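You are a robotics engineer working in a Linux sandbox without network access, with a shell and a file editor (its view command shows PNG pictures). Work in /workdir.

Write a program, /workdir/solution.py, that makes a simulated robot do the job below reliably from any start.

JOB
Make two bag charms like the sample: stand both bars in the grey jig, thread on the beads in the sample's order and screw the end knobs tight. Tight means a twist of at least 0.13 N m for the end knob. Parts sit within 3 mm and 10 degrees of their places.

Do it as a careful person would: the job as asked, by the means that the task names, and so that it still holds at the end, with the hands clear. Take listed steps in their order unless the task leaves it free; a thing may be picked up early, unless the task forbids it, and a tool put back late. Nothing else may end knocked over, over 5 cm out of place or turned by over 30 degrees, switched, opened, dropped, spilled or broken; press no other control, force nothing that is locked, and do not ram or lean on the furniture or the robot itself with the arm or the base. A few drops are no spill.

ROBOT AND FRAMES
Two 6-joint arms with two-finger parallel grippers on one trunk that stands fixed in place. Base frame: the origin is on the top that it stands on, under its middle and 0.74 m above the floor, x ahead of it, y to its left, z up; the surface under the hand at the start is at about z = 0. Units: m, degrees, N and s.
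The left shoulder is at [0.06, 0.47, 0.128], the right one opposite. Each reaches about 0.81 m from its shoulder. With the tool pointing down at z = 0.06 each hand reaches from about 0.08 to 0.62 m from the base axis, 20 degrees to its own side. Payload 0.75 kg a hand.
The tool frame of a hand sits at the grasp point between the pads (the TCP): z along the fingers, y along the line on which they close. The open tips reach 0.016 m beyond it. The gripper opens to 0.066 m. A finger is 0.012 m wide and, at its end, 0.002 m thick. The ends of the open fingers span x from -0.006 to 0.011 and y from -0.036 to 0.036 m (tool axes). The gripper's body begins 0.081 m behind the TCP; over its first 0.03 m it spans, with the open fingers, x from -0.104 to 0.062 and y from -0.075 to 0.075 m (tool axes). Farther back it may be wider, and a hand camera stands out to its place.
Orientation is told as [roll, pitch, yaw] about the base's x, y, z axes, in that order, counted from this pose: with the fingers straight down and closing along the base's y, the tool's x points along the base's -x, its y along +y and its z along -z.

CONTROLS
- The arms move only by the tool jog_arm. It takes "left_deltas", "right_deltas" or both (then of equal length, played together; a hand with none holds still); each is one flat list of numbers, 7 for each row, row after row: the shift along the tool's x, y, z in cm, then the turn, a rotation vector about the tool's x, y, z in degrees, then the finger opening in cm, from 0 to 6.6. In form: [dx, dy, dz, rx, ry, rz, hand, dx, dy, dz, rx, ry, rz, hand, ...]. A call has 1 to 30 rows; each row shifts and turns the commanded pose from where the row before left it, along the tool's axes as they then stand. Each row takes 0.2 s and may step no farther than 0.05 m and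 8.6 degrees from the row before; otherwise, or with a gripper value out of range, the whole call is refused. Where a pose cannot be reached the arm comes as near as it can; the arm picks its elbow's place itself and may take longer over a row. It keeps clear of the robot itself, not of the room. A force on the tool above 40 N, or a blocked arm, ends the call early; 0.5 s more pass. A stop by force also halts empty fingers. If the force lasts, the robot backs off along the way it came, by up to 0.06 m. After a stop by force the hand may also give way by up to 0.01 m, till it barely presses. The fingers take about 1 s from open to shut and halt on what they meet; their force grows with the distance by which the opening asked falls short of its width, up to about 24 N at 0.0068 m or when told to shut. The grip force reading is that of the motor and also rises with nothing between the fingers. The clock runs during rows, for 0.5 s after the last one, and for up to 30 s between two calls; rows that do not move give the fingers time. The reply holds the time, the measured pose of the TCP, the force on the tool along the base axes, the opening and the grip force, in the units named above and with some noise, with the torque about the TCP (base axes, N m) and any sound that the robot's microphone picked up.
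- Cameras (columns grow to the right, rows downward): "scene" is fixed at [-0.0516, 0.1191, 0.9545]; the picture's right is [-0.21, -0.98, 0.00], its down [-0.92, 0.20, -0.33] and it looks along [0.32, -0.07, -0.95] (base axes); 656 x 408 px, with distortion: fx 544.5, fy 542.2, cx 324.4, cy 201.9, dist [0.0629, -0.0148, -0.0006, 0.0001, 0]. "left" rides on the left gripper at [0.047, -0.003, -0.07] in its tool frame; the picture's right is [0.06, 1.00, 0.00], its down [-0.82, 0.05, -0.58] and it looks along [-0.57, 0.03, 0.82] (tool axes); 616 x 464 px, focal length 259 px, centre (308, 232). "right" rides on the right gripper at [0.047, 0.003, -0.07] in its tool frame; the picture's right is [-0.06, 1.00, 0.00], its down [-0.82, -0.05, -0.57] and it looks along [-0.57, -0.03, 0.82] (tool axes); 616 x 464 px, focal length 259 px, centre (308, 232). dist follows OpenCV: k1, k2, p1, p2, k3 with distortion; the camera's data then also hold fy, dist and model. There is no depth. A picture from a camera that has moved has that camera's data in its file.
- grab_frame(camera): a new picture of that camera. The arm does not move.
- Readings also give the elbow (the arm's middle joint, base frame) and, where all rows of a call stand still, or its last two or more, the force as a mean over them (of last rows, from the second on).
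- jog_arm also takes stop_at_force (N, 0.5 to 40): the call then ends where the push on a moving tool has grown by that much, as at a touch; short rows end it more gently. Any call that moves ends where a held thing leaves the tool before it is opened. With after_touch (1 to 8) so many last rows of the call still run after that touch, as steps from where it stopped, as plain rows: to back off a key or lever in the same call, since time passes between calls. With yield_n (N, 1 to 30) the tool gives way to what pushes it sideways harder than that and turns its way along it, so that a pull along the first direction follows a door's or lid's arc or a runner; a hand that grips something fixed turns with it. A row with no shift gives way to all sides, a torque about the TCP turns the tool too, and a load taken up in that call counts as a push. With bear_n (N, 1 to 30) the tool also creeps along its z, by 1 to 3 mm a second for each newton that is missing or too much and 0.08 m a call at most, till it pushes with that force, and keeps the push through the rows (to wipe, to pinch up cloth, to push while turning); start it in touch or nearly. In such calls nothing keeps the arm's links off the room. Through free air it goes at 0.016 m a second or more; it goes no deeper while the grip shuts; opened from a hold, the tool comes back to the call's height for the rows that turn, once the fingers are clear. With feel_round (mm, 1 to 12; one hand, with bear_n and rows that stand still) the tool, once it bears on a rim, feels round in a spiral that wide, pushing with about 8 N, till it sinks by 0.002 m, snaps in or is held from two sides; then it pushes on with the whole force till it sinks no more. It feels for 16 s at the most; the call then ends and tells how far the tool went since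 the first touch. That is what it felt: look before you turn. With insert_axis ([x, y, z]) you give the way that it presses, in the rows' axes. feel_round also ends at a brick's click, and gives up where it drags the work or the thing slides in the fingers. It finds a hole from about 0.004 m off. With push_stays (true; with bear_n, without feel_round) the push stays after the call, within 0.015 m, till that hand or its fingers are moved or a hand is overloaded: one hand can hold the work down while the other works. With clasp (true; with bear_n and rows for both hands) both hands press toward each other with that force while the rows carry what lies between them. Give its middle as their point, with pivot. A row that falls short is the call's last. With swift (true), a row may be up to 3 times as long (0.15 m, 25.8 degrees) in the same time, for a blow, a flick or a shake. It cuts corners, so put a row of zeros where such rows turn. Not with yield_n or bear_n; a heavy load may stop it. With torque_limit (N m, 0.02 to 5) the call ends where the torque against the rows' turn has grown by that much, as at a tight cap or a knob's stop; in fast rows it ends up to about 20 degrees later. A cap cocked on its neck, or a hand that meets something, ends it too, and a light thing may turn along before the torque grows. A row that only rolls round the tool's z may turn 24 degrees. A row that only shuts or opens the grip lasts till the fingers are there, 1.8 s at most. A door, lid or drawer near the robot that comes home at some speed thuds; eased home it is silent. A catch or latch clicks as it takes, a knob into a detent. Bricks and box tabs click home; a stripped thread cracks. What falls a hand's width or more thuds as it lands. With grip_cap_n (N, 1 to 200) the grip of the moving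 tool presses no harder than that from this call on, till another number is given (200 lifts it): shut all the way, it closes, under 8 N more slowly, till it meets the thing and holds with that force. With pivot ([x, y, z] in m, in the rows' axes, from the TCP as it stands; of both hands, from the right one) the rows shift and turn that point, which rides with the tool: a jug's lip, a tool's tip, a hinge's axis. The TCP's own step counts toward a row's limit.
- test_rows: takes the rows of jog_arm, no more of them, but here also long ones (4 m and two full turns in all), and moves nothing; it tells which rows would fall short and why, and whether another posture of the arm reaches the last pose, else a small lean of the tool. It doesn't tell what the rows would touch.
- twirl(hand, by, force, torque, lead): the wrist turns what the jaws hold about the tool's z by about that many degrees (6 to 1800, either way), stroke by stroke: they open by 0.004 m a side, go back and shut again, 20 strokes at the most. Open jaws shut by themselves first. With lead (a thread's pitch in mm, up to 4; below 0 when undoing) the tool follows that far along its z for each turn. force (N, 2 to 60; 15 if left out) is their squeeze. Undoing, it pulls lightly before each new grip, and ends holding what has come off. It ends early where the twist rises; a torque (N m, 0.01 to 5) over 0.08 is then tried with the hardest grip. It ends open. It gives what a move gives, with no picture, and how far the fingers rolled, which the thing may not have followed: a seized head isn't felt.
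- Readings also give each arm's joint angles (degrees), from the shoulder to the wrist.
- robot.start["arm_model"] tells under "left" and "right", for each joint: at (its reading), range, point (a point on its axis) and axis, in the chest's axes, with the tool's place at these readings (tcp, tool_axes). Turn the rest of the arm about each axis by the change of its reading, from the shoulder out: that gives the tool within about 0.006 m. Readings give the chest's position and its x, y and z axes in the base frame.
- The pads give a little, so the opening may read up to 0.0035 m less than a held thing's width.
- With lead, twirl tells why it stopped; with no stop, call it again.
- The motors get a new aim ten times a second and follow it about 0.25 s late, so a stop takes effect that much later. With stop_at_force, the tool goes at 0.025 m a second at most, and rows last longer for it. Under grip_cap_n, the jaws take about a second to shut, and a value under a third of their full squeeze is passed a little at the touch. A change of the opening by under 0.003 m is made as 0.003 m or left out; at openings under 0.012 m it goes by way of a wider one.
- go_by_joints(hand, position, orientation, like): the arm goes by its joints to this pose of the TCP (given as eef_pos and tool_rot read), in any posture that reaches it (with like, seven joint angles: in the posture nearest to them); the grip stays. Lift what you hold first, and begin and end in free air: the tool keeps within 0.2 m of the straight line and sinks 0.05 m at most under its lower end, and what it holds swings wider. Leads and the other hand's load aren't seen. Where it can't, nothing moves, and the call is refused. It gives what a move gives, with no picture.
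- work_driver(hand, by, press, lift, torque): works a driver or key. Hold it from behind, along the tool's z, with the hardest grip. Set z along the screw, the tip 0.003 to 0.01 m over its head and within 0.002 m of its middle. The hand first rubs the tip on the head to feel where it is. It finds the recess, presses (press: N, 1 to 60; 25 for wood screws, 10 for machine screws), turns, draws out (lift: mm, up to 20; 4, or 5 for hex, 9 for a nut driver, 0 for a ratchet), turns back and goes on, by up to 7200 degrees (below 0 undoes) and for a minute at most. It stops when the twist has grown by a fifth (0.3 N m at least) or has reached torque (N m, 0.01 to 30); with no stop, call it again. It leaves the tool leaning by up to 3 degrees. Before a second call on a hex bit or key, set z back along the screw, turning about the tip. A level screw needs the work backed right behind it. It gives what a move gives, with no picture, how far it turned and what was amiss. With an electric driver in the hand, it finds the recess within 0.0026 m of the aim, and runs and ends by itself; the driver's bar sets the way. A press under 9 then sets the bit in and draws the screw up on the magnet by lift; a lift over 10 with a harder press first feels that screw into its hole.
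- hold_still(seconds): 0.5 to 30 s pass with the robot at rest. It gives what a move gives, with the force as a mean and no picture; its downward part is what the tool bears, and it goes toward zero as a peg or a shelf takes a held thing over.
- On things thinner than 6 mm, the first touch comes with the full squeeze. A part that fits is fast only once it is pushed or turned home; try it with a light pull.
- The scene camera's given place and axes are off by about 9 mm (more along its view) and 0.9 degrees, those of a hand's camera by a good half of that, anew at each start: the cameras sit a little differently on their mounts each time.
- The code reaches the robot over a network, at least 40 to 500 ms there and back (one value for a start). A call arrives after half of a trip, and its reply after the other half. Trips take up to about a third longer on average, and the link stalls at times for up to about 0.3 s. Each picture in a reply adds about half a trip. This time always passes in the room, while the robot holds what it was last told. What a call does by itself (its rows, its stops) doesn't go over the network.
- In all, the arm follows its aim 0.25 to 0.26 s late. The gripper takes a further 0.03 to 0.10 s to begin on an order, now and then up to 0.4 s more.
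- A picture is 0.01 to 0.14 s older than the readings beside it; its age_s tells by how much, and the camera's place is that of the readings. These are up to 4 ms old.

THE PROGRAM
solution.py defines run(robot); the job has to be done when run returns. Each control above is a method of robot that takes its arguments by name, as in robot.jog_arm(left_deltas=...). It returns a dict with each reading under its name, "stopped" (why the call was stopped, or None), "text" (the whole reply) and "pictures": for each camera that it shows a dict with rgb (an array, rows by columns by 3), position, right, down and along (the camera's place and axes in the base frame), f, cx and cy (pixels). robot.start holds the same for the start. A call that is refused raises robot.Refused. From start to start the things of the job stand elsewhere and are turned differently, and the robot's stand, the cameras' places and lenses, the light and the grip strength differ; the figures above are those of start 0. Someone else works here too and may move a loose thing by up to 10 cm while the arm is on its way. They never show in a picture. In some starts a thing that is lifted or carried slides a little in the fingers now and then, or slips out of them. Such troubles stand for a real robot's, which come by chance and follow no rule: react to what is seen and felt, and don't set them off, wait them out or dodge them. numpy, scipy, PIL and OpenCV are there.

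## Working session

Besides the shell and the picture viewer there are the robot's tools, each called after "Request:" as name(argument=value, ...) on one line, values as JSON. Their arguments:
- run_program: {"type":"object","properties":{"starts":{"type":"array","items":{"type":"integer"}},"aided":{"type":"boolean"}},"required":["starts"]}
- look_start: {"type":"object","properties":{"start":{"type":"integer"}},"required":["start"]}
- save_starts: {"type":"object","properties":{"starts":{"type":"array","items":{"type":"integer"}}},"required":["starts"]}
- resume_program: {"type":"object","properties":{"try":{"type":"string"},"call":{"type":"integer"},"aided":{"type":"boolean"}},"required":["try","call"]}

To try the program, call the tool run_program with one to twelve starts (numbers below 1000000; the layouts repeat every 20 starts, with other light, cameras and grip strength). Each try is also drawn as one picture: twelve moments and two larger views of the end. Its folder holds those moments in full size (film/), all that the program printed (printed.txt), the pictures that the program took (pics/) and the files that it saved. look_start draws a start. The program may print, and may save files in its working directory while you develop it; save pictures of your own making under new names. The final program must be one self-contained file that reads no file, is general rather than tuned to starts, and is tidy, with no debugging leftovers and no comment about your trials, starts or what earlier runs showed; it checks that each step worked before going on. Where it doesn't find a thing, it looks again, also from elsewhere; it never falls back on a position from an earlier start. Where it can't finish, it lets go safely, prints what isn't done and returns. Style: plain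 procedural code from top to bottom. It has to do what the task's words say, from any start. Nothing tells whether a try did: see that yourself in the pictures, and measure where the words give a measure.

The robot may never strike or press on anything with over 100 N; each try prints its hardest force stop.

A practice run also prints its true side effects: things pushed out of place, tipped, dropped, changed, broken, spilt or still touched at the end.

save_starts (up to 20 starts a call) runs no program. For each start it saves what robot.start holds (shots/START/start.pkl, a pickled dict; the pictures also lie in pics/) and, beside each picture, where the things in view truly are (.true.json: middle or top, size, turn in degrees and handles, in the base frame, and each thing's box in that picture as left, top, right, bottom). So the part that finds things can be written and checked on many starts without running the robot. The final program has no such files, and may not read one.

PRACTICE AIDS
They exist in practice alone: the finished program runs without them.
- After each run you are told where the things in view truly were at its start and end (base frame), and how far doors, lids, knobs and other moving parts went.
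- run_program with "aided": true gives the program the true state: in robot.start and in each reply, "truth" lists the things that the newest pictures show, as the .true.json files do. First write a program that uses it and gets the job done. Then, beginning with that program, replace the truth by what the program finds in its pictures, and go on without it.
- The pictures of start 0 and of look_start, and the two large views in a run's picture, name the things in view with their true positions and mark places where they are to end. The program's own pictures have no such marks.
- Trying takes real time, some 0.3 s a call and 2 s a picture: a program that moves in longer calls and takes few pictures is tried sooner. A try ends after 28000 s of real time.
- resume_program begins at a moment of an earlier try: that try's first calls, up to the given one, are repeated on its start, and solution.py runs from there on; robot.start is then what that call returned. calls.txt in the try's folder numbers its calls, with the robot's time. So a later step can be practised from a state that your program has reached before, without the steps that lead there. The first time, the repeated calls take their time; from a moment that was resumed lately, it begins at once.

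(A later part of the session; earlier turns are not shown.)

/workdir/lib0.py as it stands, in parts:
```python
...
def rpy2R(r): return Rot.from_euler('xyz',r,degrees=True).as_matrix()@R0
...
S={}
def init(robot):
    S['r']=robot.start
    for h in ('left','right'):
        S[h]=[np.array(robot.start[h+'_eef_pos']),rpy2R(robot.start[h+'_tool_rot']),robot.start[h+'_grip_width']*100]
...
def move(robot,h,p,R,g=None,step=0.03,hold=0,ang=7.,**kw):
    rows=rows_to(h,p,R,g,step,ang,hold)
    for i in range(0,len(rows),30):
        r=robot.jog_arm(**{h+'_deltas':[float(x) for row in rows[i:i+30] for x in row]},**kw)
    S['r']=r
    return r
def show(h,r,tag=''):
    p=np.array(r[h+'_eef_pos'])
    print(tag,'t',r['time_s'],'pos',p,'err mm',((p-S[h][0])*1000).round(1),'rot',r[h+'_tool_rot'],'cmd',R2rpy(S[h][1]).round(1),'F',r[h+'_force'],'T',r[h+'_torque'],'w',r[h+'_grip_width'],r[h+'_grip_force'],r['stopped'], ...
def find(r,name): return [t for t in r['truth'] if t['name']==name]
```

```bash
cd /workdir; ls runs/003_start0 runs/003_start0/pics | head -40; cut -c1-220 runs/003_start0/printed.txt | head -90; head -5 runs/003_start0/calls.txt
```

```text
runs/003_start0:
calls.txt
film
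film.png
pics
printed.txt
solution.py

runs/003_start0/pics:
000_left.json
000_left.png
000_right.json
000_right.png
000_scene.json
000_scene.png
044_right.json
044_right.png
<class '__main__.Robot'> dict_keys(['stopped', 'text', 'time_s', 'left_eef_pos', 'left_tool_rot', 'left_force', 'left_torque', 'left_grip_width', 'left_grip_force', 'left_joint angles', 'left_elbow', 'right_eef_pos', 'ri
[{'name': 'beading jig', 'centre': [0.217, -0.044, 0.012], 'size': [0.14, 0.06, 0.024], 'yaw': 161.0, 'tilt': 0, 'foot_top_z': [0.0, 0.024]}, {'name': 'charm bar', 'centre': [0.18, -0.156, 0.055], 'size': [0.014, 0.014, 
zero t 0.8 pos [ 0.3469 -0.0628  0.2168] err mm [-0.4 -0.5  0.1] rot [-0.9, 0.6, 0.2] cmd [-0.8  0.5  0.2] F [-8.0, -12.0, -8.1] T [0.29, -0.11, 0.04] w 0.066 0.1 None q [54.9, 32.0, 0.0, 45.4, 0.0, 103.7, 54.6]
time_s: 0.8
left_eef_pos: [0.3375, 0.2457, 0.2186]
left_tool_rot: [0.5, 0.7, -0.1]
left_force: [1.1, -0.1, 0.8]
left_mean force: [0.65, -0.48, 0.58]
left_torque: [0.02, 0.07, 0.03]
left_grip_width: 0.066
left_grip_force: 0.0
left_joint angles: [38.9, 0.1, 0.0, 91.8, 0.0, 89.0, 38.7]
left_elbow: [0.1071, 0.4319, 0.4281]
right_eef_pos: [0.3469, -0.0628, 0.2168]
right_tool_rot: [-0.9, 0.6, 0.2]
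right_force: [-8.0, -12.0, -8.1]
right_mean force: [-7.98, -11.38, -7.12]
right_torque: [0.29, -0.11, 0.04]
right_grip_width: 0.066
right_grip_force: 0.1
right_joint angles: [54.9, 32.0, 0.0, 45.4, 0.0, 103.7, 54.6]
right_elbow: [0.1811, -0.2991, 0.351]
right joints allow a turn about the tool's z of: [120.0, -230.0]
chest position: [-0.0, 0.0001, 0.1279]
chest axes: [[1.0, 0.0, 0.0], [0.0, 1.0, 0.0], [0.0, 0.0, 1.0]]
dict_keys(['stopped', 'text', 'time_s', 'left_eef_pos', 'left_tool_rot', 'left_force', 'left_mean force', 'left_torque', 'left_grip_width', 'left_grip_force', 'left_joint angles', 'left_elbow', 'right_eef_pos', 'right_to
zero t 1.8 pos [ 0.347  -0.0628  0.217 ] err mm [-0.3 -0.5  0.3] rot [-0.9, 0.6, 0.2] cmd [-0.8  0.5  0.2] F [-9.0, -12.2, -7.0] T [0.31, -0.11, 0.01] w 0.066 0.0 None q [54.9, 32.0, 0.0, 45.4, 0.0, 103.8, 54.6]
0.3389136791229248
move t 3.7 pos [ 0.1996 -0.0979  0.2172] err mm [-0.4  2.1 -2.8] rot [-0.5, 0.2, 0.2] cmd [0. 0. 0.] F [5.5, 13.7, 4.1] T [-0.2, 0.19, 0.02] w 0.066 0.1 None q [69.4, 7.8, 0.0, 82.3, 0.0, 90.6, 69.1]
0.7188296318054199
still t 5.4 pos [ 0.1996 -0.0984  0.2167] err mm [-0.4  1.6 -3.3] rot [-0.6, 0.1, 0.2] cmd [0. 0. 0.] F [4.0, 9.0, 2.2] T [-0.11, 0.13, 0.05] w 0.066 0.0 None q [69.4, 7.7, 0.0, 82.5, 0.0, 90.4, 69.1]
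time_s: 5.4
left_eef_pos: [0.3375, 0.2457, 0.2186]
left_tool_rot: [0.5, 0.7, -0.1]
left_force: [-0.1, -1.6, 0.9]
left_mean force: [0.61, -0.64, 0.61]
left_torque: [0.07, 0.06, 0.01]
left_grip_width: 0.066
left_grip_force: 0.0
left_joint angles: [38.9, 0.1, 0.0, 91.8, 0.0, 89.0, 38.7]
left_elbow: [0.1071, 0.4319, 0.4281]
right_eef_pos: [0.1996, -0.0984, 0.2167]
right_tool_rot: [-0.6, 0.1, 0.2]
right_force: [4.0, 9.0, 2.2]
right_mean force: [3.81, 10.15, 2.71]
right_torque: [-0.11, 0.13, 0.05]
right_grip_width: 0.066
right_grip_force: 0.0
right_joint angles: [69.4, 7.7, 0.0, 82.5, 0.0, 90.4, 69.1]
right_elbow: [0.095, -0.377, 0.417]
chest position: [-0.0, 0.0001, 0.1279]
chest axes: [[1.0, 0.0, 0.0], [0.0, 1.0, 0.0], [0.0, 0.0, 1.0]]
[1, 0, 0] t 6.4 pos [ 0.1996 -0.0983  0.2168] err mm [-1.4  1.7 -3.2] rot [-0.5, 0.1, 0.2] cmd [0. 0. 0.] F [4.3, 11.0, 3.6] T [-0.25, 0.21, 0.05] w 0.066 0.0 None q [69.4, 7.6, 0.0, 82.5, 0.0, 90.4, 69.1]
[1, 0, 0] t 7.3 pos [ 0.2    -0.0988  0.2169] err mm [-2.   1.2 -3.1] rot [-0.5, 0.1, 0.2] cmd [0. 0. 0.] F [3.5, 10.0, 2.5] T [-0.2, 0.17, -0.03] w 0.066 0.1 None q [69.4, 7.6, 0.0, 82.5, 0.0, 90.4, 69.1]
[1, 0, 0] t 8.3 pos [ 0.2004 -0.099   0.2169] err mm [-2.6  1.  -3.1] rot [-0.5, 0.1, 0.3] cmd [0. 0. 0.] F [2.9, 9.8, 3.2] T [-0.22, 0.16, -0.06] w 0.066 0.0 None q [69.3, 7.6, 0.0, 82.5, 0.0, 90.4, 69.0]
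[1, 0, 0] t 9.2 pos [ 0.2016 -0.0993  0.2171] err mm [-2.4  0.7 -2.9] rot [-0.5, 0.1, 0.3] cmd [0. 0. 0.] F [1.8, 5.7, 0.6] T [-0.14, 0.14, -0.01] w 0.066 0.1 None q [69.1, 7.6, 0.0, 82.6, 0.0, 90.3, 68.8]
[1, 0, 0] t 10.2 pos [ 0.2031 -0.0996  0.2173] err mm [-1.9  0.4 -2.7] rot [-0.5, 0.1, 0.3] cmd [0. 0. 0.] F [2.5, 3.1, -1.1] T [-0.09, 0.12, -0.03] w 0.066 0.1 None q [68.9, 7.6, 0.0, 82.6, 0.0, 90.3, 68.6]
[-1, 0, 0] t 11.2 pos [ 0.2032 -0.0996  0.2174] err mm [-0.8  0.4 -2.6] rot [-0.4, 0.1, 0.3] cmd [0. 0. 0.] F [1.9, 4.4, 0.0] T [-0.04, 0.1, 0.0] w 0.066 0.0 None q [68.9, 7.6, 0.0, 82.6, 0.0, 90.3, 68.6]
[-1, 0, 0] t 12.1 pos [ 0.2032 -0.0995  0.2175] err mm [ 0.2  0.5 -2.5] rot [-0.4, 0.1, 0.3] cmd [0. 0. 0.] F [3.0, 7.7, 3.0] T [-0.25, 0.18, 0.03] w 0.066 0.1 None q [68.9, 7.5, 0.0, 82.6, -0.1, 90.3, 68.6]
[-1, 0, 0] t 13.1 pos [ 0.2032 -0.0996  0.2175] err mm [ 1.2  0.4 -2.5] rot [-0.4, 0.0, 0.2] cmd [0. 0. 0.] F [3.1, 7.4, 3.3] T [-0.24, 0.16, -0.01] w 0.066 0.1 None q [68.9, 7.5, 0.0, 82.6, -0.1, 90.3, 68.7]
[-1, 0, 0] t 14.0 pos [ 0.202  -0.0993  0.2174] err mm [ 1.   0.7 -2.6] rot [-0.4, 0.0, 0.2] cmd [0. 0. 0.] F [3.6, 6.2, 2.0] T [-0.22, 0.17, 0.03] w 0.066 0.0 None q [69.1, 7.5, 0.0, 82.6, -0.1, 90.3, 68.9]
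[-1, 0, 0] t 14.9 pos [ 0.2013 -0.0989  0.2171] err mm [ 1.3  1.1 -2.9] rot [-0.4, 0.0, 0.1] cmd [0. 0. 0.] F [5.0, 12.4, 4.5] T [-0.22, 0.19, 0.03] w 0.066 0.0 None q [69.2, 7.5, 0.0, 82.7, -0.1, 90.2, 69.0]
[-1, 0, 0] t 16.1 pos [ 0.2006 -0.0989  0.2169] err mm [ 1.6  1.1 -3.1] rot [-0.4, 0.0, 0.1] cmd [0. 0. 0.] F [5.1, 10.3, 3.5] T [-0.04, 0.11, 0.01] w 0.066 0.0 None q [69.3, 7.5, 0.0, 82.7, -0.1, 90.2, 69.1]
[0, 1, 0] t 17.0 pos [ 0.1998 -0.0986  0.2171] err mm [ 0.8  0.4 -2.9] rot [-0.4, 0.0, 0.1] cmd [0. 0. 0.] F [1.9, 5.5, 0.5] T [0.0, 0.02, 0.01] w 0.066 0.1 None q [69.4, 7.5, 0.0, 82.7, -0.1, 90.2, 69.3]
[0, 1, 0] t 18.0 pos [ 0.1997 -0.0986  0.2171] err mm [ 0.7 -0.6 -2.9] rot [-0.4, 0.0, 0.1] cmd [0. 0. 0.] F [2.5, 4.8, -0.2] T [0.02, 0.07, 0.02] w 0.066 0.1 None q [69.4, 7.4, 0.0, 82.7, -0.1, 90.2, 69.3]
[0, 1, 0] t 18.9 pos [ 0.1997 -0.0986  0.2173] err mm [ 0.7 -1.6 -2.7] rot [-0.4, 0.0, 0.1] cmd [0. 0. 0.] F [-0.4, -0.9, -2.7] T [0.13, -0.01, 0.04] w 0.066 0.1 None q [69.4, 7.4, 0.0, 82.7, -0.1, 90.2, 69.3]
[0, 1, 0] t 19.9 pos [ 0.1997 -0.0985  0.2175] err mm [ 0.7 -2.5 -2.5] rot [-0.4, 0.0, 0.1] cmd [0. 0. 0.] F [-1.5, -6.4, -5.8] T [0.23, -0.04, 0.01] w 0.066 0.1 None q [69.4, 7.4, 0.0, 82.7, -0.1, 90.2, 69.3]
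[0, 1, 0] t 20.8 pos [ 0.1995 -0.0979  0.219 ] err mm [ 0.5 -2.9 -1. ] rot [-0.1, -0.1, 0.1] cmd [0. 0. 0.] F [-2.6, -8.8, -6.0] T [0.31, -0.07, 0.0] w 0.066 0.0 None q [69.5, 7.4, 0.0, 82.4, -0.1, 90.3, 69.3]
[0, -1, 0] t 21.7 pos [ 0.1995 -0.0978  0.2192] err mm [ 0.5 -1.8 -0.8] rot [-0.1, -0.1, 0.1] cmd [0. 0. 0.] F [-2.2, -8.5, -6.2] T [0.28, -0.03, 0.04] w 0.066 0.0 None q [69.5, 7.4, 0.0, 82.3, -0.1, 90.3, 69.3]
[0, -1, 0] t 22.7 pos [ 0.1995 -0.0977  0.2194] err mm [ 0.5 -0.7 -0.6] rot [-0.1, -0.1, 0.1] cmd [0. 0. 0.] F [-0.1, -1.9, -0.8] T [0.1, 0.02, -0.01] w 0.066 0.1 None q [69.5, 7.4, 0.0, 82.3, -0.1, 90.3, 69.3]
[0, -1, 0] t 23.6 pos [ 0.1995 -0.0977  0.2194] err mm [ 0.5  0.3 -0.6] rot [-0.1, -0.1, 0.1] cmd [0. 0. 0.] F [3.6, 8.1, 2.8] T [0.03, 0.05, 0.04] w 0.066 0.1 None q [69.5, 7.4, 0.0, 82.3, -0.1, 90.3, 69.3]
[0, -1, 0] t 24.5 pos [ 0.1995 -0.0978  0.2193] err mm [ 0.5  1.2 -0.7] rot [-0.1, -0.1, 0.1] cmd [0. 0. 0.] F [3.2, 7.0, 2.2] T [-0.01, 0.06, 0.03] w 0.066 0.0 None q [69.5, 7.4, 0.0, 82.3, -0.1, 90.3, 69.3]
[0, -1, 0] t 25.5 pos [ 0.1992 -0.0984  0.2185] err mm [ 0.2  1.6 -1.5] rot [-0.3, 0.0, 0.1] cmd [0. 0. 0.] F [4.6, 11.4, 3.2] T [-0.13, 0.1, 0.02] w 0.066 0.2 None q [69.5, 7.4, 0.0, 82.5, -0.1, 90.3, 69.3]
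[0, -1, 0] t 26.4 pos [ 0.1989 -0.1002  0.2165] err mm [-0.1  0.8 -3.5] rot [-0.6, 0.1, 0.1] cmd [0. 0. 0.] F [4.4, 13.9, 4.1] T [-0.28, 0.14, 0.02] w 0.066 0.2 None q [69.5, 7.3, 0.0, 83.0, -0.1, 90.3, 69.3]
[0, 0, 1] t 27.6 pos [ 0.1988 -0.1003  0.2165] err mm [-0.2  0.7 -4.5] rot [-0.6, 0.1, 0.1] cmd [0. 0. 0.] F [2.5, 8.0, 0.5] T [0.13, 0.05, -0.03] w 0.066 0.1 None q [69.5, 7.3, 0.0, 83.1, -0.1, 90.3, 69.3]
[0, 0, 1] t 28.5 pos [ 0.1988 -0.1006  0.2167] err mm [-0.2  0.4 -5.3] rot [-0.7, 0.1, 0.1] cmd [0. 0. 0.] F [1.1, 4.8, -2.3] T [0.28, -0.04, -0.04] w 0.066 0.1 None q [69.5, 7.3, 0.0, 83.1, -0.1, 90.3, 69.3]
[0, 0, 1] t 29.4 pos [ 0.1987 -0.1006  0.2169] err mm [-0.3  0.4 -6.1] rot [-0.6, 0.1, 0.1] cmd [0. 0. 0.] F [1.5, 5.5, -2.4] T [0.28, -0.02, 0.0] w 0.066 0.1 None q [69.5, 7.2, 0.0, 83.1, -0.1, 90.4, 69.3]
[0, 0, 1] t 30.4 pos [ 0.1985 -0.1011  0.2171] err mm [-0.5 -0.1 -6.9] rot [-0.8, 0.2, 0.1] cmd [0. 0. 0.] F [0.8, 3.9, -4.4] T [0.28, -0.07, -0.01] w 0.066 0.1 None q [69.5, 7.2, 0.0, 83.0, -0.1, 90.6, 69.3]
[0, 0, 1] t 31.3 pos [ 0.1981 -0.102   0.2175] err mm [-0.9 -1.  -7.5] rot [-1.0, 0.2, 0.1] cmd [0. 0. 0.] F [-0.7, -0.7, -6.6] T [0.26, -0.06, -0.01] w 0.066 0.0 None q [69.5, 7.2, 0.0, 83.0, -0.1, 90.8, 69.3]
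[0, 0, -1] t 32.2 pos [ 0.1981 -0.102   0.2178] err mm [-0.9 -1.  -6.2] rot [-0.9, 0.2, 0.1] cmd [0. 0. 0.] F [1.4, 2.7, -2.1] T [-0.07, 0.09, -0.01] w 0.066 0.0 None q [69.5, 7.2, 0.0, 82.9, -0.1, 90.9, 69.3]
[0, 0, -1] t 33.2 pos [ 0.1981 -0.1018  0.218 ] err mm [-0.9 -0.8 -5. ] rot [-0.9, 0.2, 0.1] cmd [0. 0. 0.] F [3.8, 8.6, 2.0] T [-0.3, 0.13, 0.01] w 0.066 0.0 None q [69.5, 7.1, 0.0, 82.9, -0.1, 90.8, 69.3]
[0, 0, -1] t 34.2 pos [ 0.1984 -0.1012  0.2183] err mm [-0.6 -0.2 -3.7] rot [-0.7, 0.1, 0.1] cmd [0. 0. 0.] F [3.8, 9.6, 2.5] T [-0.26, 0.18, -0.03] w 0.066 0.0 None q [69.5, 7.1, 0.0, 82.9, -0.1, 90.6, 69.3]
[0, 0, -1] t 35.1 pos [ 0.1986 -0.1008  0.2184] err mm [-0.4  0.2 -2.6] rot [-0.5, 0.0, 0.1] cmd [0. 0. 0.] F [3.7, 9.3, 3.2] T [-0.29, 0.16, 0.0] w 0.066 0.1 None q [69.5, 7.1, 0.0, 83.0, -0.1, 90.5, 69.3]
[0, 0, -1] t 36.0 pos [ 0.1986 -0.1004  0.2182] err mm [-0.4  0.6 -1.8] rot [-0.4, 0.0, 0.1] cmd [0. 0. 0.] F [3.7, 9.3, 3.2] T [-0.27, 0.14, -0.02] w 0.066 0.0 None q [69.5, 7.1, 0.0, 83.0, -0.1, 90.3, 69.3]
[0, 0, -1] t 37.0 pos [ 0.1988 -0.1005  0.2176] err mm [-0.2  0.5 -1.4] rot [-0.4, 0.0, 0.1] cmd [0. 0. 0.] F [5.6, 11.7, 5.0] T [-0.27, 0.13, 0.01] w 0.066 0.0 None q [69.5, 7.1, 0.0, 83.2, -0.1, 90.1, 69.3]
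14.711580276489258
taken dict_keys(['stopped', 'text', 'taken', 'truth', 'pictures'])
0.5005364418029785
{'position': array([ 0.1507, -0.0982,  0.2869]), 'right': array([ 0.0575,  0.9983, -0.0048]), 'down': array([ 0.817 , -0.0443,  0.5748]), 'along': array([ 0.5737, -0.037 , -0.8182]), 'f': 259.2, 'cx': 308.0, 'cy': 232.0,
1 0.8 s jog_arm
2 1.8 s jog_arm
3 3.7 s jog_arm
4 5.4 s hold_still
5 6.4 s jog_arm
```

```bash
cd /workdir; cat >> lib0.py <<'E'
def snap(robot,cam,name):
    r=robot.grab_frame(camera=cam)
    p=r['pictures'][cam]
    d={k:np.array(p[k]) for k in p.keys()}
    pickle.dump((d,{k:v for k,v in S['r'].items() if k not in('pictures',)},r.get('truth')),open(name+'.pkl','wb'))
    cv2.imwrite(name+'.png',d['rgb'][:,:,::-1])
    return d
E
cat > exp2.py <<'E'
def run(robot):
    init(robot)
    h='right'
    r=move(robot,h,[0.2,-0.06,0.2],rpy2R([0,0,0])); show(h,r)
    r=move(robot,h,[0.245,-0.054,0.07],rpy2R([0,0,-19])); show(h,r); snap(robot,h,'a_jig')
    r=move(robot,h,[0.245,-0.054,0.05],rpy2R([0,30,-19])); show(h,r); snap(robot,h,'b_jig')
    r=move(robot,h,[0.245,-0.054,0.2],rpy2R([0,0,0])); show(h,r)
    r=move(robot,h,[0.33,-0.2,0.2],rpy2R([0,0,-30])); show(h,r)
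    r=move(robot,h,[0.334,-0.214,0.035],rpy2R([0,0,-10])); show(h,r); snap(robot,h,'c_knob')
    r=move(robot,h,[0.334,-0.214,0.2],rpy2R([0,0,0])); show(h,r)
    r=move(robot,h,[0.18,-0.156,0.2],rpy2R([0,0,0])); show(h,r)
    r=move(robot,h,[0.18,-0.156,0.13],rpy2R([0,0,0])); show(h,r); snap(robot,h,'d_bar')
    r=move(robot,h,[0.18,-0.156,0.10],rpy2R([0,0,0])); show(h,r); snap(robot,h,'e_bar')
    h='left'
    r=move(robot,h,[0.288,0.167,0.1],rpy2R([0,0,0])); show(h,r); snap(robot,h,'f_bead')
    r=move(robot,h,[0.288,0.167,0.05],rpy2R([0,0,0])); show(h,r); snap(robot,h,'g_bead')
    r=move(robot,h,[0.288,0.167,0.05],rpy2R([0,0,0]),g=3,hold=3); show(h,r); snap(robot,h,'h_bead')
    r=move(robot,h,[0.288,0.167,0.08],rpy2R([0,0,0]),g=0,hold=3); show(h,r); snap(robot,h,'i_shut')
    print(r['pictures'].keys())
E
cat lib0.py exp2.py > solution.py
cat > mk.py <<'E'
import sys,cv2,numpy as np,glob
out=sys.argv[1]; nc=int(sys.argv[2]); sc=float(sys.argv[3]); fs=sys.argv[4:]
ims=[]
for f in fs:
    im=cv2.imread(f); im=cv2.resize(im,(int(616*sc),int(464*sc)),interpolation=cv2.INTER_AREA if sc<1 else cv2.INTER_CUBIC)
    cv2.putText(im,f.split('/')[-1][:-4],(5,18),0,0.55,(0,0,255),1 if sc<0.8 else 2); ims.append(im)
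while len(ims)%nc: ims.append(np.zeros_like(ims[0]))
cv2.imwrite(out,np.vstack([np.hstack(ims[i:i+nc]) for i in range(0,len(ims),nc)]))
E
```

```text
(no output)
```

Request:
run_program(starts=[0], aided=true)

```text
start 0: the program ran to its end; ended at 27 s after 23 calls; force stops 0; side effects: none; picture: runs/004_start0/film.png
truly, at the start (base frame, m): beading jig middle [0.217, -0.044, 0.012], turned 161.0 degrees; charm bar middle [0.18, -0.156, 0.055], turned -86.0 degrees; teal bead middle [0.38, 0.209, 0.011], turned 89.0 degrees; white bead middle [0.379, 0.123, 0.009], turned 89.0 degrees; pink bead middle [0.288, 0.21, 0.012], turned 89.0 degrees; yellow bead middle [0.287, 0.124, 0.009], turned 89.0 degrees; blue bead middle [0.288, 0.167, 0.011], turned 89.0 degrees; charm bar middle [0.184, -0.206, 0.055], turned -86.0 degrees; teal bead middle [0.335, 0.253, 0.011], turned 89.0 degrees; white bead middle [0.334, 0.167, 0.009], turned 89.0 degrees; pink bead middle [0.333, 0.124, 0.012], turned 89.0 degrees; yellow bead middle [0.289, 0.253, 0.009], turned 89.0 degrees; blue bead middle [0.38, 0.166, 0.011], turned 89.0 degrees; end knob middle [0.334, -0.214, 0.008], turned 105.0 degrees; end knob middle [0.401, -0.242, 0.008], turned 149.0 degrees; red bead middle [0.334, 0.21, 0.012], turned 89.0 degrees
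truly, at the end (base frame, m): beading jig middle [0.217, -0.044, 0.012], turned 161.0 degrees; charm bar middle [0.18, -0.156, 0.055], turned -86.0 degrees; white bead middle [0.379, 0.123, 0.009], turned 89.0 degrees; pink bead middle [0.288, 0.21, 0.012], turned 89.0 degrees; yellow bead middle [0.287, 0.124, 0.009], turned 89.0 degrees; blue bead middle [0.288, 0.167, 0.011], turned 89.0 degrees; charm bar middle [0.184, -0.206, 0.055], turned -86.0 degrees; teal bead middle [0.335, 0.253, 0.011], turned 89.0 degrees; pink bead middle [0.333, 0.124, 0.012], turned 89.0 degrees; yellow bead middle [0.289, 0.253, 0.009], turned 89.0 degrees; end knob middle [0.334, -0.214, 0.008], turned 105.0 degrees; end knob middle [0.401, -0.242, 0.008], turned 149.0 degrees; bead tray middle [0.334, 0.188, 0.006], turned -91.0 degrees; bar holder middle [0.182, -0.181, 0.011], turned -86.0 degrees; rack peg middle [0.225, -0.365, 0.039], turned 90.0 degrees; rack peg middle [0.297, -0.365, 0.039], turned 90.0 degrees
 T [-0.23, 0.1, 0.03] w 0.066 0.0 None q [66.1, 23.0, 0.0, 87.2, -0.3, 69.1, 84.7]
 t 5.5 pos [ 0.2452 -0.0554  0.0518] err mm [ 0.2 -1.4  1.8] rot [0.4, 29.4, -18.7] cmd [  0.  30. -19.] F [-7.6, -10.8, 0.3] T [0.12, -0.25, -0.07] w 0.066 0.0 None q [53.9, 30.3, 0.0, 85.7, 29.2, 75.2, 62.3]
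 t 7.7 pos [ 0.2445 -0.0542  0.1893] err mm [ -0.5  -0.2 -10.7] rot [-1.1, 0.8, -0.3] cmd [0. 0. 0.] F [0.5, 2.3, -6.4] T [0.27, 0.0, 0.01] w 0.066 0.0 None q [65.9, 20.2, 0.0, 69.8, 0.3, 91.3, 66.2]
 t 9.7 pos [ 0.3322 -0.199   0.1971] err mm [ 2.2  1.  -2.9] rot [-0.7, 0.1, -29.8] cmd [  0.   0. -30.] F [9.3, 9.3, 4.2] T [-0.25, 0.13, 0.02] w 0.066 0.0 None q [44.9, 5.4, 0.0, 89.2, 0.0, 86.1, 74.7]
 t 11.6 pos [ 0.3343 -0.2117  0.0426] err mm [0.3 2.3 7.6] rot [1.0, -0.3, -10.3] cmd [  0.   0. -10.] F [1.4, 1.2, 3.9] T [-0.07, 0.22, -0.07] w 0.066 0.1 None q [43.1, 12.5, 0.0, 111.0, 0.5, 55.5, 53.1]
 t 13.9 pos [ 0.3329 -0.214   0.1934] err mm [-1.1  0.  -6.6] rot [-0.4, 0.9, 0.0] cmd [0. 0. 0.] F [-0.5, -0.5, -5.6] T [0.1, -0.16, -0.01] w 0.066 0.1 None q [43.0, 3.8, 0.0, 92.0, 0.4, 85.2, 42.9]
 t 15.8 pos [ 0.1803 -0.155   0.2004] err mm [0.3 1.  0.4] rot [-0.1, 0.0, 0.1] cmd [0. 0. 0.] F [4.3, 11.1, 3.8] T [-0.11, 0.14, -0.02] w 0.066 0.0 None q [69.1, -3.9, 0.0, 99.9, 0.0, 84.1, 69.0]
 t 17.2 pos [ 0.1802 -0.1548  0.1364] err mm [0.2 1.2 6.4] rot [0.9, -0.5, 0.1] cmd [0. 0. 0.] F [1.1, 1.2, 5.0] T [-0.17, 0.15, -0.04] w 0.066 0.0 None q [69.2, -2.0, 0.0, 110.2, -0.1, 70.9, 69.1]
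 t 18.5 pos [ 0.1811 -0.1531  0.1062] err mm [1.1 2.9 6.2] rot [0.8, -0.5, 0.1] cmd [0. 0. 0.] F [1.2, 1.2, 5.5] T [-0.16, 0.19, -0.03] w 0.066 0.0 None q [69.2, 0.4, 0.0, 113.5, -0.1, 65.1, 69.1]
 t 20.8 pos [0.2899 0.1665 0.104 ] err mm [ 1.9 -0.5  4. ] rot [-0.4, -0.4, 0.2] cmd [0. 0. 0.] F [1.0, -1.5, 4.0] T [0.12, 0.22, 0.03] w 0.066 0.0 None q [52.9, 8.1, 0.0, 104.1, -0.1, 67.3, 53.1]
 t 22.3 pos [0.2903 0.1658 0.055 ] err mm [ 2.3 -1.2  5. ] rot [-0.4, -0.4, 0.2] cmd [0. 0. 0.] F [1.2, -1.9, 4.5] T [0.1, 0.19, 0.08] w 0.066 0.1 None q [52.9, 12.3, 0.0, 108.6, -0.1, 58.6, 53.2]
 t 24.8 pos [0.2903 0.1665 0.0537] err mm [ 2.3 -0.5  3.7] rot [-0.2, -0.6, 0.4] cmd [0. 0. 0.] F [1.2, -2.0, 3.6] T [0.15, 0.22, 0.04] w 0.0299 0.1 None q [53.0, 12.3, 0.0, 108.7, -0.3, 58.4, 53.5]
 t 26.7 pos [0.2871 0.1705 0.0714] err mm [-0.9  3.5 -8.6] rot [1.2, 0.5, 0.0] cmd [0. 0. 0.] F [0.9, -0.8, -7.0] T [-0.15, -0.24, -0.07] w 0.0 19.0 None q [53.0, 10.9, 0.0, 107.0, -0.3, 63.5, 53.1]
dict_keys([])
```

```bash
cd /workdir; ls . runs/004_start0 runs/004_start0/pics; head -3 runs/004_start0/printed.txt
```

```text
.:
exp1.py
exp2.py
lib0.py
mk.py
mont.py
pics
runs
shots
solution.py
start0
v

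runs/004_start0:
a_jig.pkl
a_jig.png
b_jig.pkl
b_jig.png
c_knob.pkl
c_knob.png
calls.txt
d_bar.pkl
d_bar.png
e_bar.pkl
e_bar.png
f_bead.pkl
f_bead.png
film
film.png
g_bead.pkl
g_bead.png
h_bead.pkl
h_bead.png
i_shut.pkl
i_shut.png
pics
printed.txt
solution.py

runs/004_start0/pics:
000_left.json
000_left.png
000_right.json
000_right.png
000_scene.json
000_scene.png
003_right.json
003_right.png
006_right.json
006_right.png
011_right.json
011_right.png
016_right.json
016_right.png
018_right.json
018_right.png
020_left.json
020_left.png
023_left.json
023_left.png
025_left.json
025_left.png
027_left.json
027_left.png
 t 1.7 pos [ 0.2007 -0.0576  0.194 ] err mm [ 0.7  2.4 -6. ] rot [-0.5, 0.1, 0.4] cmd [0. 0. 0.] F [4.9, 14.9, 3.8] T [-0.22, 0.13, 0.03] w 0.066 0.1 None q [71.2, 15.5, 0.0, 75.9, 0.0, 89.1, 70.7]
 t 3.4 pos [ 0.2456 -0.0537  0.0772] err mm [0.6 0.3 7.2] rot [0.6, -0.4, -18.5] cmd [  0.   0. -19.] F [1.6, 2.0, 4.2] T [-0.23, 0.1, 0.03] w 0.066 0.0 None q [66.1, 23.0, 0.0, 87.2, -0.3, 69.1, 84.7]
 t 5.5 pos [ 0.2452 -0.0554  0.0518] err mm [ 0.2 -1.4  1.8] rot [0.4, 29.4, -18.7] cmd [  0.  30. -19.] F [-7.6, -10.8, 0.3] T [0.12, -0.25, -0.07] w 0.066 0.0 None q [53.9, 30.3, 0.0, 85.7, 29.2, 75.2, 62.3]
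```

```bash
cd /workdir; python3 mk.py v/a.png 3 1 runs/004_start0/[a-i]_*.png
```

```text
(no output)
```

View /workdir/v/a.png

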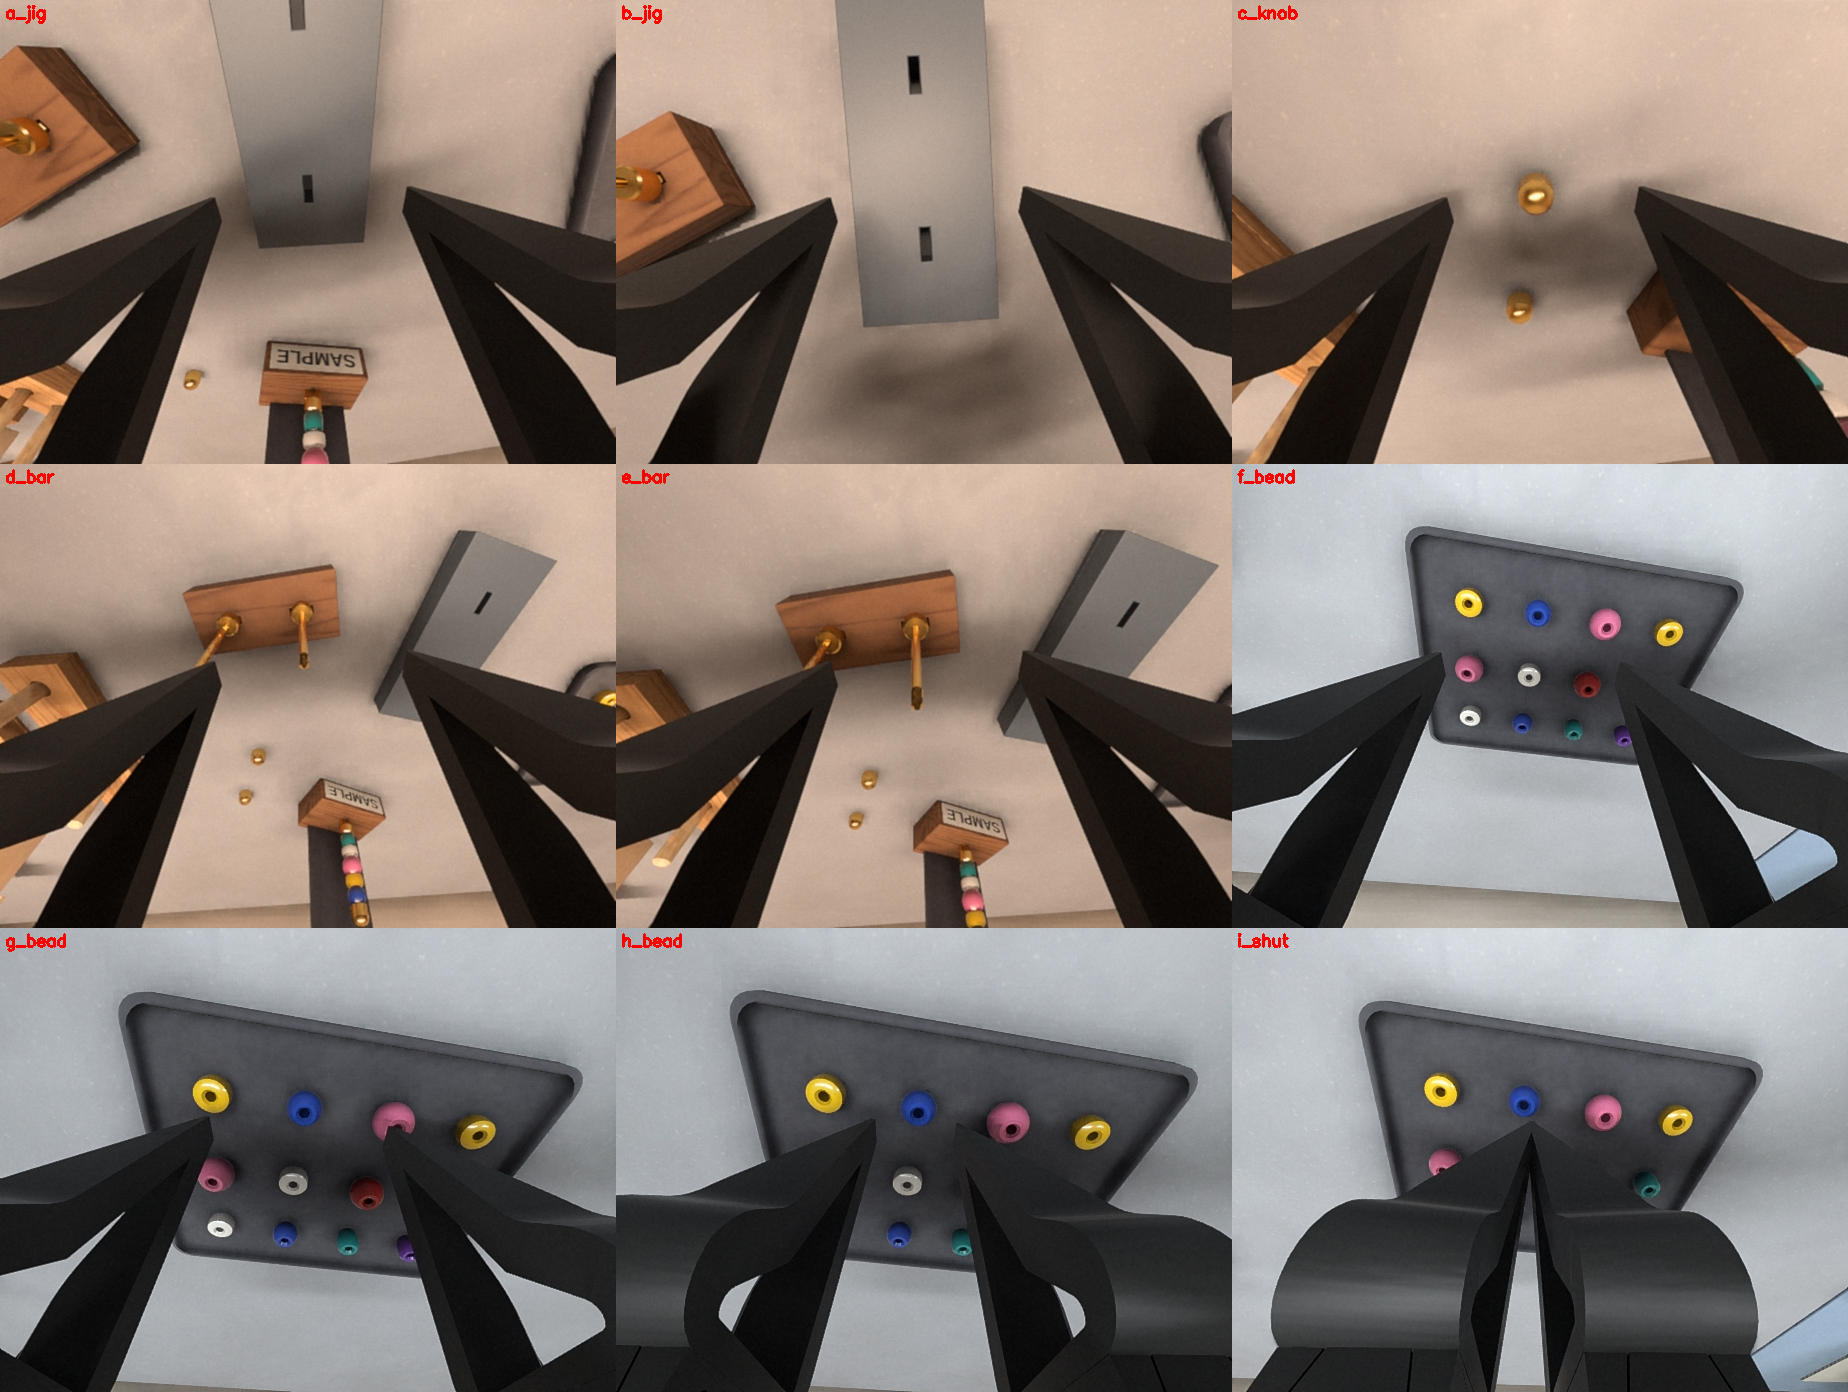

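```bash
cd /workdir; cat > exp3.py <<'E'
def goto(robot,h,p,R,g=None,n=2):
    r=move(robot,h,p,R,g)
    for i in range(n):
        e=np.array(p)-np.array(r[h+'_eef_pos'])
        r=move(robot,h,S[h][0]+e,R,g)
    show(h,r,'goto'+str(p))
    return r
def run(robot):
    init(robot)
    h='right'
    r=move(robot,h,[0.18,-0.156,0.2],rpy2R([0,0,0]),g=3)
    r=goto(robot,h,[0.18,-0.155,0.097],rpy2R([0,0,0])); snap(robot,h,'a_bar')
    r=move(robot,h,S[h][0],S[h][1],g=0,hold=3); show(h,r); snap(robot,h,'b_bar')
    r=move(robot,h,S[h][0]+[0,0,0.06],S[h][1],step=0.01); show(h,r); snap(robot,h,'c_bar'); print(find(robot.grab_frame(camera=h),'charm bar'))
    r=goto(robot,h,[0.23,0.0,0.25],rpy2R([0,0,0])); snap(robot,h,'d_bar'); print(find(robot.grab_frame(camera=h),'charm bar'))
    h='left'
    r=move(robot,h,[0.23,0.15,0.2],rpy2R([0,0,0]))
    r=move(robot,h,[0.23,0.15,0.2],rpy2R([0,0,-90]))
    r=goto(robot,h,[0.23,0.03,0.17],rpy2R([0,-55,-90]),n=1); snap(robot,h,'e_bar'); print(find(robot.grab_frame(camera=h),'charm bar'))
    r=move(robot,'right',S['right'][0],rpy2R([0,0,90])); show('right',r);snap(robot,h,'f_bar'); print(find(robot.grab_frame(camera=h),'charm bar'))
    snap(robot,'scene','g_scene')
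E
cat lib0.py exp3.py > solution.py
```

```text
(no output)
```

Request:
run_program(starts=[0], aided=true)

```text
start 0: the program ran to its end; ended at 29 s after 25 calls; force stops 0; side effects: bc bar0 is still touched; picture: runs/005_start0/film.png
truly, at the start (base frame, m): beading jig middle [0.217, -0.044, 0.012], turned 161.0 degrees; charm bar middle [0.18, -0.156, 0.055], turned -86.0 degrees; teal bead middle [0.38, 0.209, 0.011], turned 89.0 degrees; white bead middle [0.379, 0.123, 0.009], turned 89.0 degrees; pink bead middle [0.288, 0.21, 0.012], turned 89.0 degrees; yellow bead middle [0.287, 0.124, 0.009], turned 89.0 degrees; blue bead middle [0.288, 0.167, 0.011], turned 89.0 degrees; charm bar middle [0.184, -0.206, 0.055], turned -86.0 degrees; teal bead middle [0.335, 0.253, 0.011], turned 89.0 degrees; white bead middle [0.334, 0.167, 0.009], turned 89.0 degrees; pink bead middle [0.333, 0.124, 0.012], turned 89.0 degrees; yellow bead middle [0.289, 0.253, 0.009], turned 89.0 degrees; blue bead middle [0.38, 0.166, 0.011], turned 89.0 degrees; end knob middle [0.334, -0.214, 0.008], turned 105.0 degrees; end knob middle [0.401, -0.242, 0.008], turned 149.0 degrees; red bead middle [0.334, 0.21, 0.012], turned 89.0 degrees
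truly, at the end (base frame, m): beading jig middle [0.217, -0.044, 0.012], turned 161.0 degrees; charm bar middle [0.225, 0.008, 0.211], turned 8.0 degrees; teal bead middle [0.38, 0.209, 0.011], turned 89.0 degrees; white bead middle [0.379, 0.123, 0.009], turned 89.0 degrees; pink bead middle [0.288, 0.21, 0.012], turned 89.0 degrees; yellow bead middle [0.287, 0.124, 0.009], turned 89.0 degrees; blue bead middle [0.288, 0.167, 0.011], turned 89.0 degrees; charm bar middle [0.183, -0.208, 0.055], turned -84.0 degrees; pink bead middle [0.333, 0.124, 0.012], turned 89.0 degrees; yellow bead middle [0.289, 0.253, 0.009], turned 89.0 degrees; blue bead middle [0.38, 0.166, 0.011], turned 89.0 degrees; end knob middle [0.334, -0.214, 0.008], turned 105.0 degrees; end knob middle [0.401, -0.242, 0.008], turned 149.0 degrees; bead tray middle [0.334, 0.188, 0.006], turned -91.0 degrees; bar holder middle [0.18, -0.184, 0.011], turned -84.0 degrees; sample charm middle [0.431, -0.127, 0.075], turned -122.0 degrees
goto[0.18, -0.155, 0.097] t 5.5 pos [ 0.18   -0.1557  0.0957] err mm [-0.3  1.5  3.8] rot [0.6, -0.5, -0.2] cmd [0. 0. 0.] F [0.5, 3.0, 4.1] T [-0.24, 0.19, -0.07] w 0.0299 0.0 None q [69.2, 0.9, 0.0, 115.1, -0.2, 63.2, 69.5]
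 t 7.8 pos [ 0.1806 -0.1566  0.0952] err mm [0.3 0.6 3.3] rot [0.5, -0.5, -0.1] cmd [0. 0. 0.] F [1.0, 1.3, 6.0] T [-0.21, 0.02, -0.01] w 0.0026 23.8 None q [69.0, 0.9, 0.0, 115.2, -0.2, 63.2, 69.2]
 t 10.0 pos [ 0.1799 -0.1606  0.1455] err mm [-0.4 -3.4 -6.4] rot [-0.8, 0.0, -0.2] cmd [0. 0. 0.] F [-0.1, 0.1, -7.5] T [0.24, -0.17, 0.0] w 0.0023 24.3 None q [69.0, -2.4, 0.0, 108.9, -0.2, 74.3, 69.2]
[{'name': 'charm bar', 'centre': [0.178, -0.16, 0.106], 'size': [0.014, 0.014, 0.098], 'yaw': -85.0, 'tilt': 1, 'foot_top_z': [0.057, 0.155]}, {'name': 'charm bar', 'centre': [0.183, -0.208, 0.055], 'size': [0.014, 0.014, 0.098], 'yaw': -84.0, 'tilt': 0, 'foot_top_z': [0.006, 0.104]}]
goto[0.23, 0.0, 0.25] t 14.7 pos [0.2302 0.001  0.2502] err mm [ 0.6 -1.6  1.1] rot [0.0, -0.3, -0.3] cmd [0. 0. 0.] F [-7.3, -20.2, -10.9] T [0.25, -0.13, -0.03] w 0.0023 23.7 None q [70.2, 35.4, 0.0, 32.6, -0.2, 111.9, 70.4]
[{'name': 'charm bar', 'centre': [0.23, 0.003, 0.21], 'size': [0.014, 0.014, 0.098], 'yaw': -83.0, 'tilt': 1, 'foot_top_z': [0.161, 0.259]}, {'name': 'charm bar', 'centre': [0.183, -0.208, 0.055], 'size': [0.014, 0.014, 0.098], 'yaw': -84.0, 'tilt': 0, 'foot_top_z': [0.006, 0.104]}]
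goto[0.23, 0.03, 0.17] t 23.9 pos [0.2377 0.0311 0.1707] err mm [16.2  3.5  5.7] rot [-2.4, -55.5, -84.8] cmd [  0. -55. -90.] F [5.0, 1.7, 6.1] T [-0.07, 0.62, -0.46] w 0.066 0.0 None q [58.0, 0.1, 0.0, 118.5, 69.3, 25.9, -83.5]
[{'name': 'charm bar', 'centre': [0.214, 0.009, 0.21], 'size': [0.014, 0.014, 0.098], 'yaw': -79.0, 'tilt': 1, 'foot_top_z': [0.161, 0.259]}, {'name': 'charm bar', 'centre': [0.183, -0.208, 0.055], 'size': [0.014, 0.014, 0.098], 'yaw': -84.0, 'tilt': 0, 'foot_top_z': [0.006, 0.104]}]
 t 28.0 pos [0.2278 0.0032 0.2514] err mm [-1.8  0.6  2.3] rot [-0.3, 0.0, 89.9] cmd [ 0.  0. 90.] F [-6.9, -17.1, -8.9] T [0.15, -0.16, -0.05] w 0.0023 24.7 None q [70.6, 36.2, 0.0, 31.0, -0.3, 112.8, -19.5]
[{'name': 'charm bar', 'centre': [0.225, 0.008, 0.211], 'size': [0.014, 0.014, 0.098], 'yaw': 8.0, 'tilt': 2, 'foot_top_z': [0.162, 0.26]}, {'name': 'charm bar', 'centre': [0.183, -0.208, 0.055], 'size': [0.014, 0.014, 0.098], 'yaw': -84.0, 'tilt': 0, 'foot_top_z': [0.006, 0.104]}]
```

```bash
cd /workdir; d=$(ls -d runs/* | tail -1); python3 mk.py v/a.png 3 1 $d/[a-i]_*.png; cat $d/printed.txt
```

```text
goto[0.18, -0.155, 0.097] t 5.5 pos [ 0.18   -0.1557  0.0957] err mm [-0.3  1.5  3.8] rot [0.6, -0.5, -0.2] cmd [0. 0. 0.] F [0.5, 3.0, 4.1] T [-0.24, 0.19, -0.07] w 0.0299 0.0 None q [69.2, 0.9, 0.0, 115.1, -0.2, 63.2, 69.5]
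 t 7.8 pos [ 0.1806 -0.1566  0.0952] err mm [0.3 0.6 3.3] rot [0.5, -0.5, -0.1] cmd [0. 0. 0.] F [1.0, 1.3, 6.0] T [-0.21, 0.02, -0.01] w 0.0026 23.8 None q [69.0, 0.9, 0.0, 115.2, -0.2, 63.2, 69.2]
 t 10.0 pos [ 0.1799 -0.1606  0.1455] err mm [-0.4 -3.4 -6.4] rot [-0.8, 0.0, -0.2] cmd [0. 0. 0.] F [-0.1, 0.1, -7.5] T [0.24, -0.17, 0.0] w 0.0023 24.3 None q [69.0, -2.4, 0.0, 108.9, -0.2, 74.3, 69.2]
[{'name': 'charm bar', 'centre': [0.178, -0.16, 0.106], 'size': [0.014, 0.014, 0.098], 'yaw': -85.0, 'tilt': 1, 'foot_top_z': [0.057, 0.155]}, {'name': 'charm bar', 'centre': [0.183, -0.208, 0.055], 'size': [0.014, 0.014, 0.098], 'yaw': -84.0, 'tilt': 0, 'foot_top_z': [0.006, 0.104]}]
goto[0.23, 0.0, 0.25] t 14.7 pos [0.2302 0.001  0.2502] err mm [ 0.6 -1.6  1.1] rot [0.0, -0.3, -0.3] cmd [0. 0. 0.] F [-7.3, -20.2, -10.9] T [0.25, -0.13, -0.03] w 0.0023 23.7 None q [70.2, 35.4, 0.0, 32.6, -0.2, 111.9, 70.4]
[{'name': 'charm bar', 'centre': [0.23, 0.003, 0.21], 'size': [0.014, 0.014, 0.098], 'yaw': -83.0, 'tilt': 1, 'foot_top_z': [0.161, 0.259]}, {'name': 'charm bar', 'centre': [0.183, -0.208, 0.055], 'size': [0.014, 0.014, 0.098], 'yaw': -84.0, 'tilt': 0, 'foot_top_z': [0.006, 0.104]}]
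goto[0.23, 0.03, 0.17] t 23.9 pos [0.2377 0.0311 0.1707] err mm [16.2  3.5  5.7] rot [-2.4, -55.5, -84.8] cmd [  0. -55. -90.] F [5.0, 1.7, 6.1] T [-0.07, 0.62, -0.46] w 0.066 0.0 None q [58.0, 0.1, 0.0, 118.5, 69.3, 25.9, -83.5]
[{'name': 'charm bar', 'centre': [0.214, 0.009, 0.21], 'size': [0.014, 0.014, 0.098], 'yaw': -79.0, 'tilt': 1, 'foot_top_z': [0.161, 0.259]}, {'name': 'charm bar', 'centre': [0.183, -0.208, 0.055], 'size': [0.014, 0.014, 0.098], 'yaw': -84.0, 'tilt': 0, 'foot_top_z': [0.006, 0.104]}]
 t 28.0 pos [0.2278 0.0032 0.2514] err mm [-1.8  0.6  2.3] rot [-0.3, 0.0, 89.9] cmd [ 0.  0. 90.] F [-6.9, -17.1, -8.9] T [0.15, -0.16, -0.05] w 0.0023 24.7 None q [70.6, 36.2, 0.0, 31.0, -0.3, 112.8, -19.5]
[{'name': 'charm bar', 'centre': [0.225, 0.008, 0.211], 'size': [0.014, 0.014, 0.098], 'yaw': 8.0, 'tilt': 2, 'foot_top_z': [0.162, 0.26]}, {'name': 'charm bar', 'centre': [0.183, -0.208, 0.055], 'size': [0.014, 0.014, 0.098], 'yaw': -84.0, 'tilt': 0, 'foot_top_z': [0.006, 0.104]}]
```

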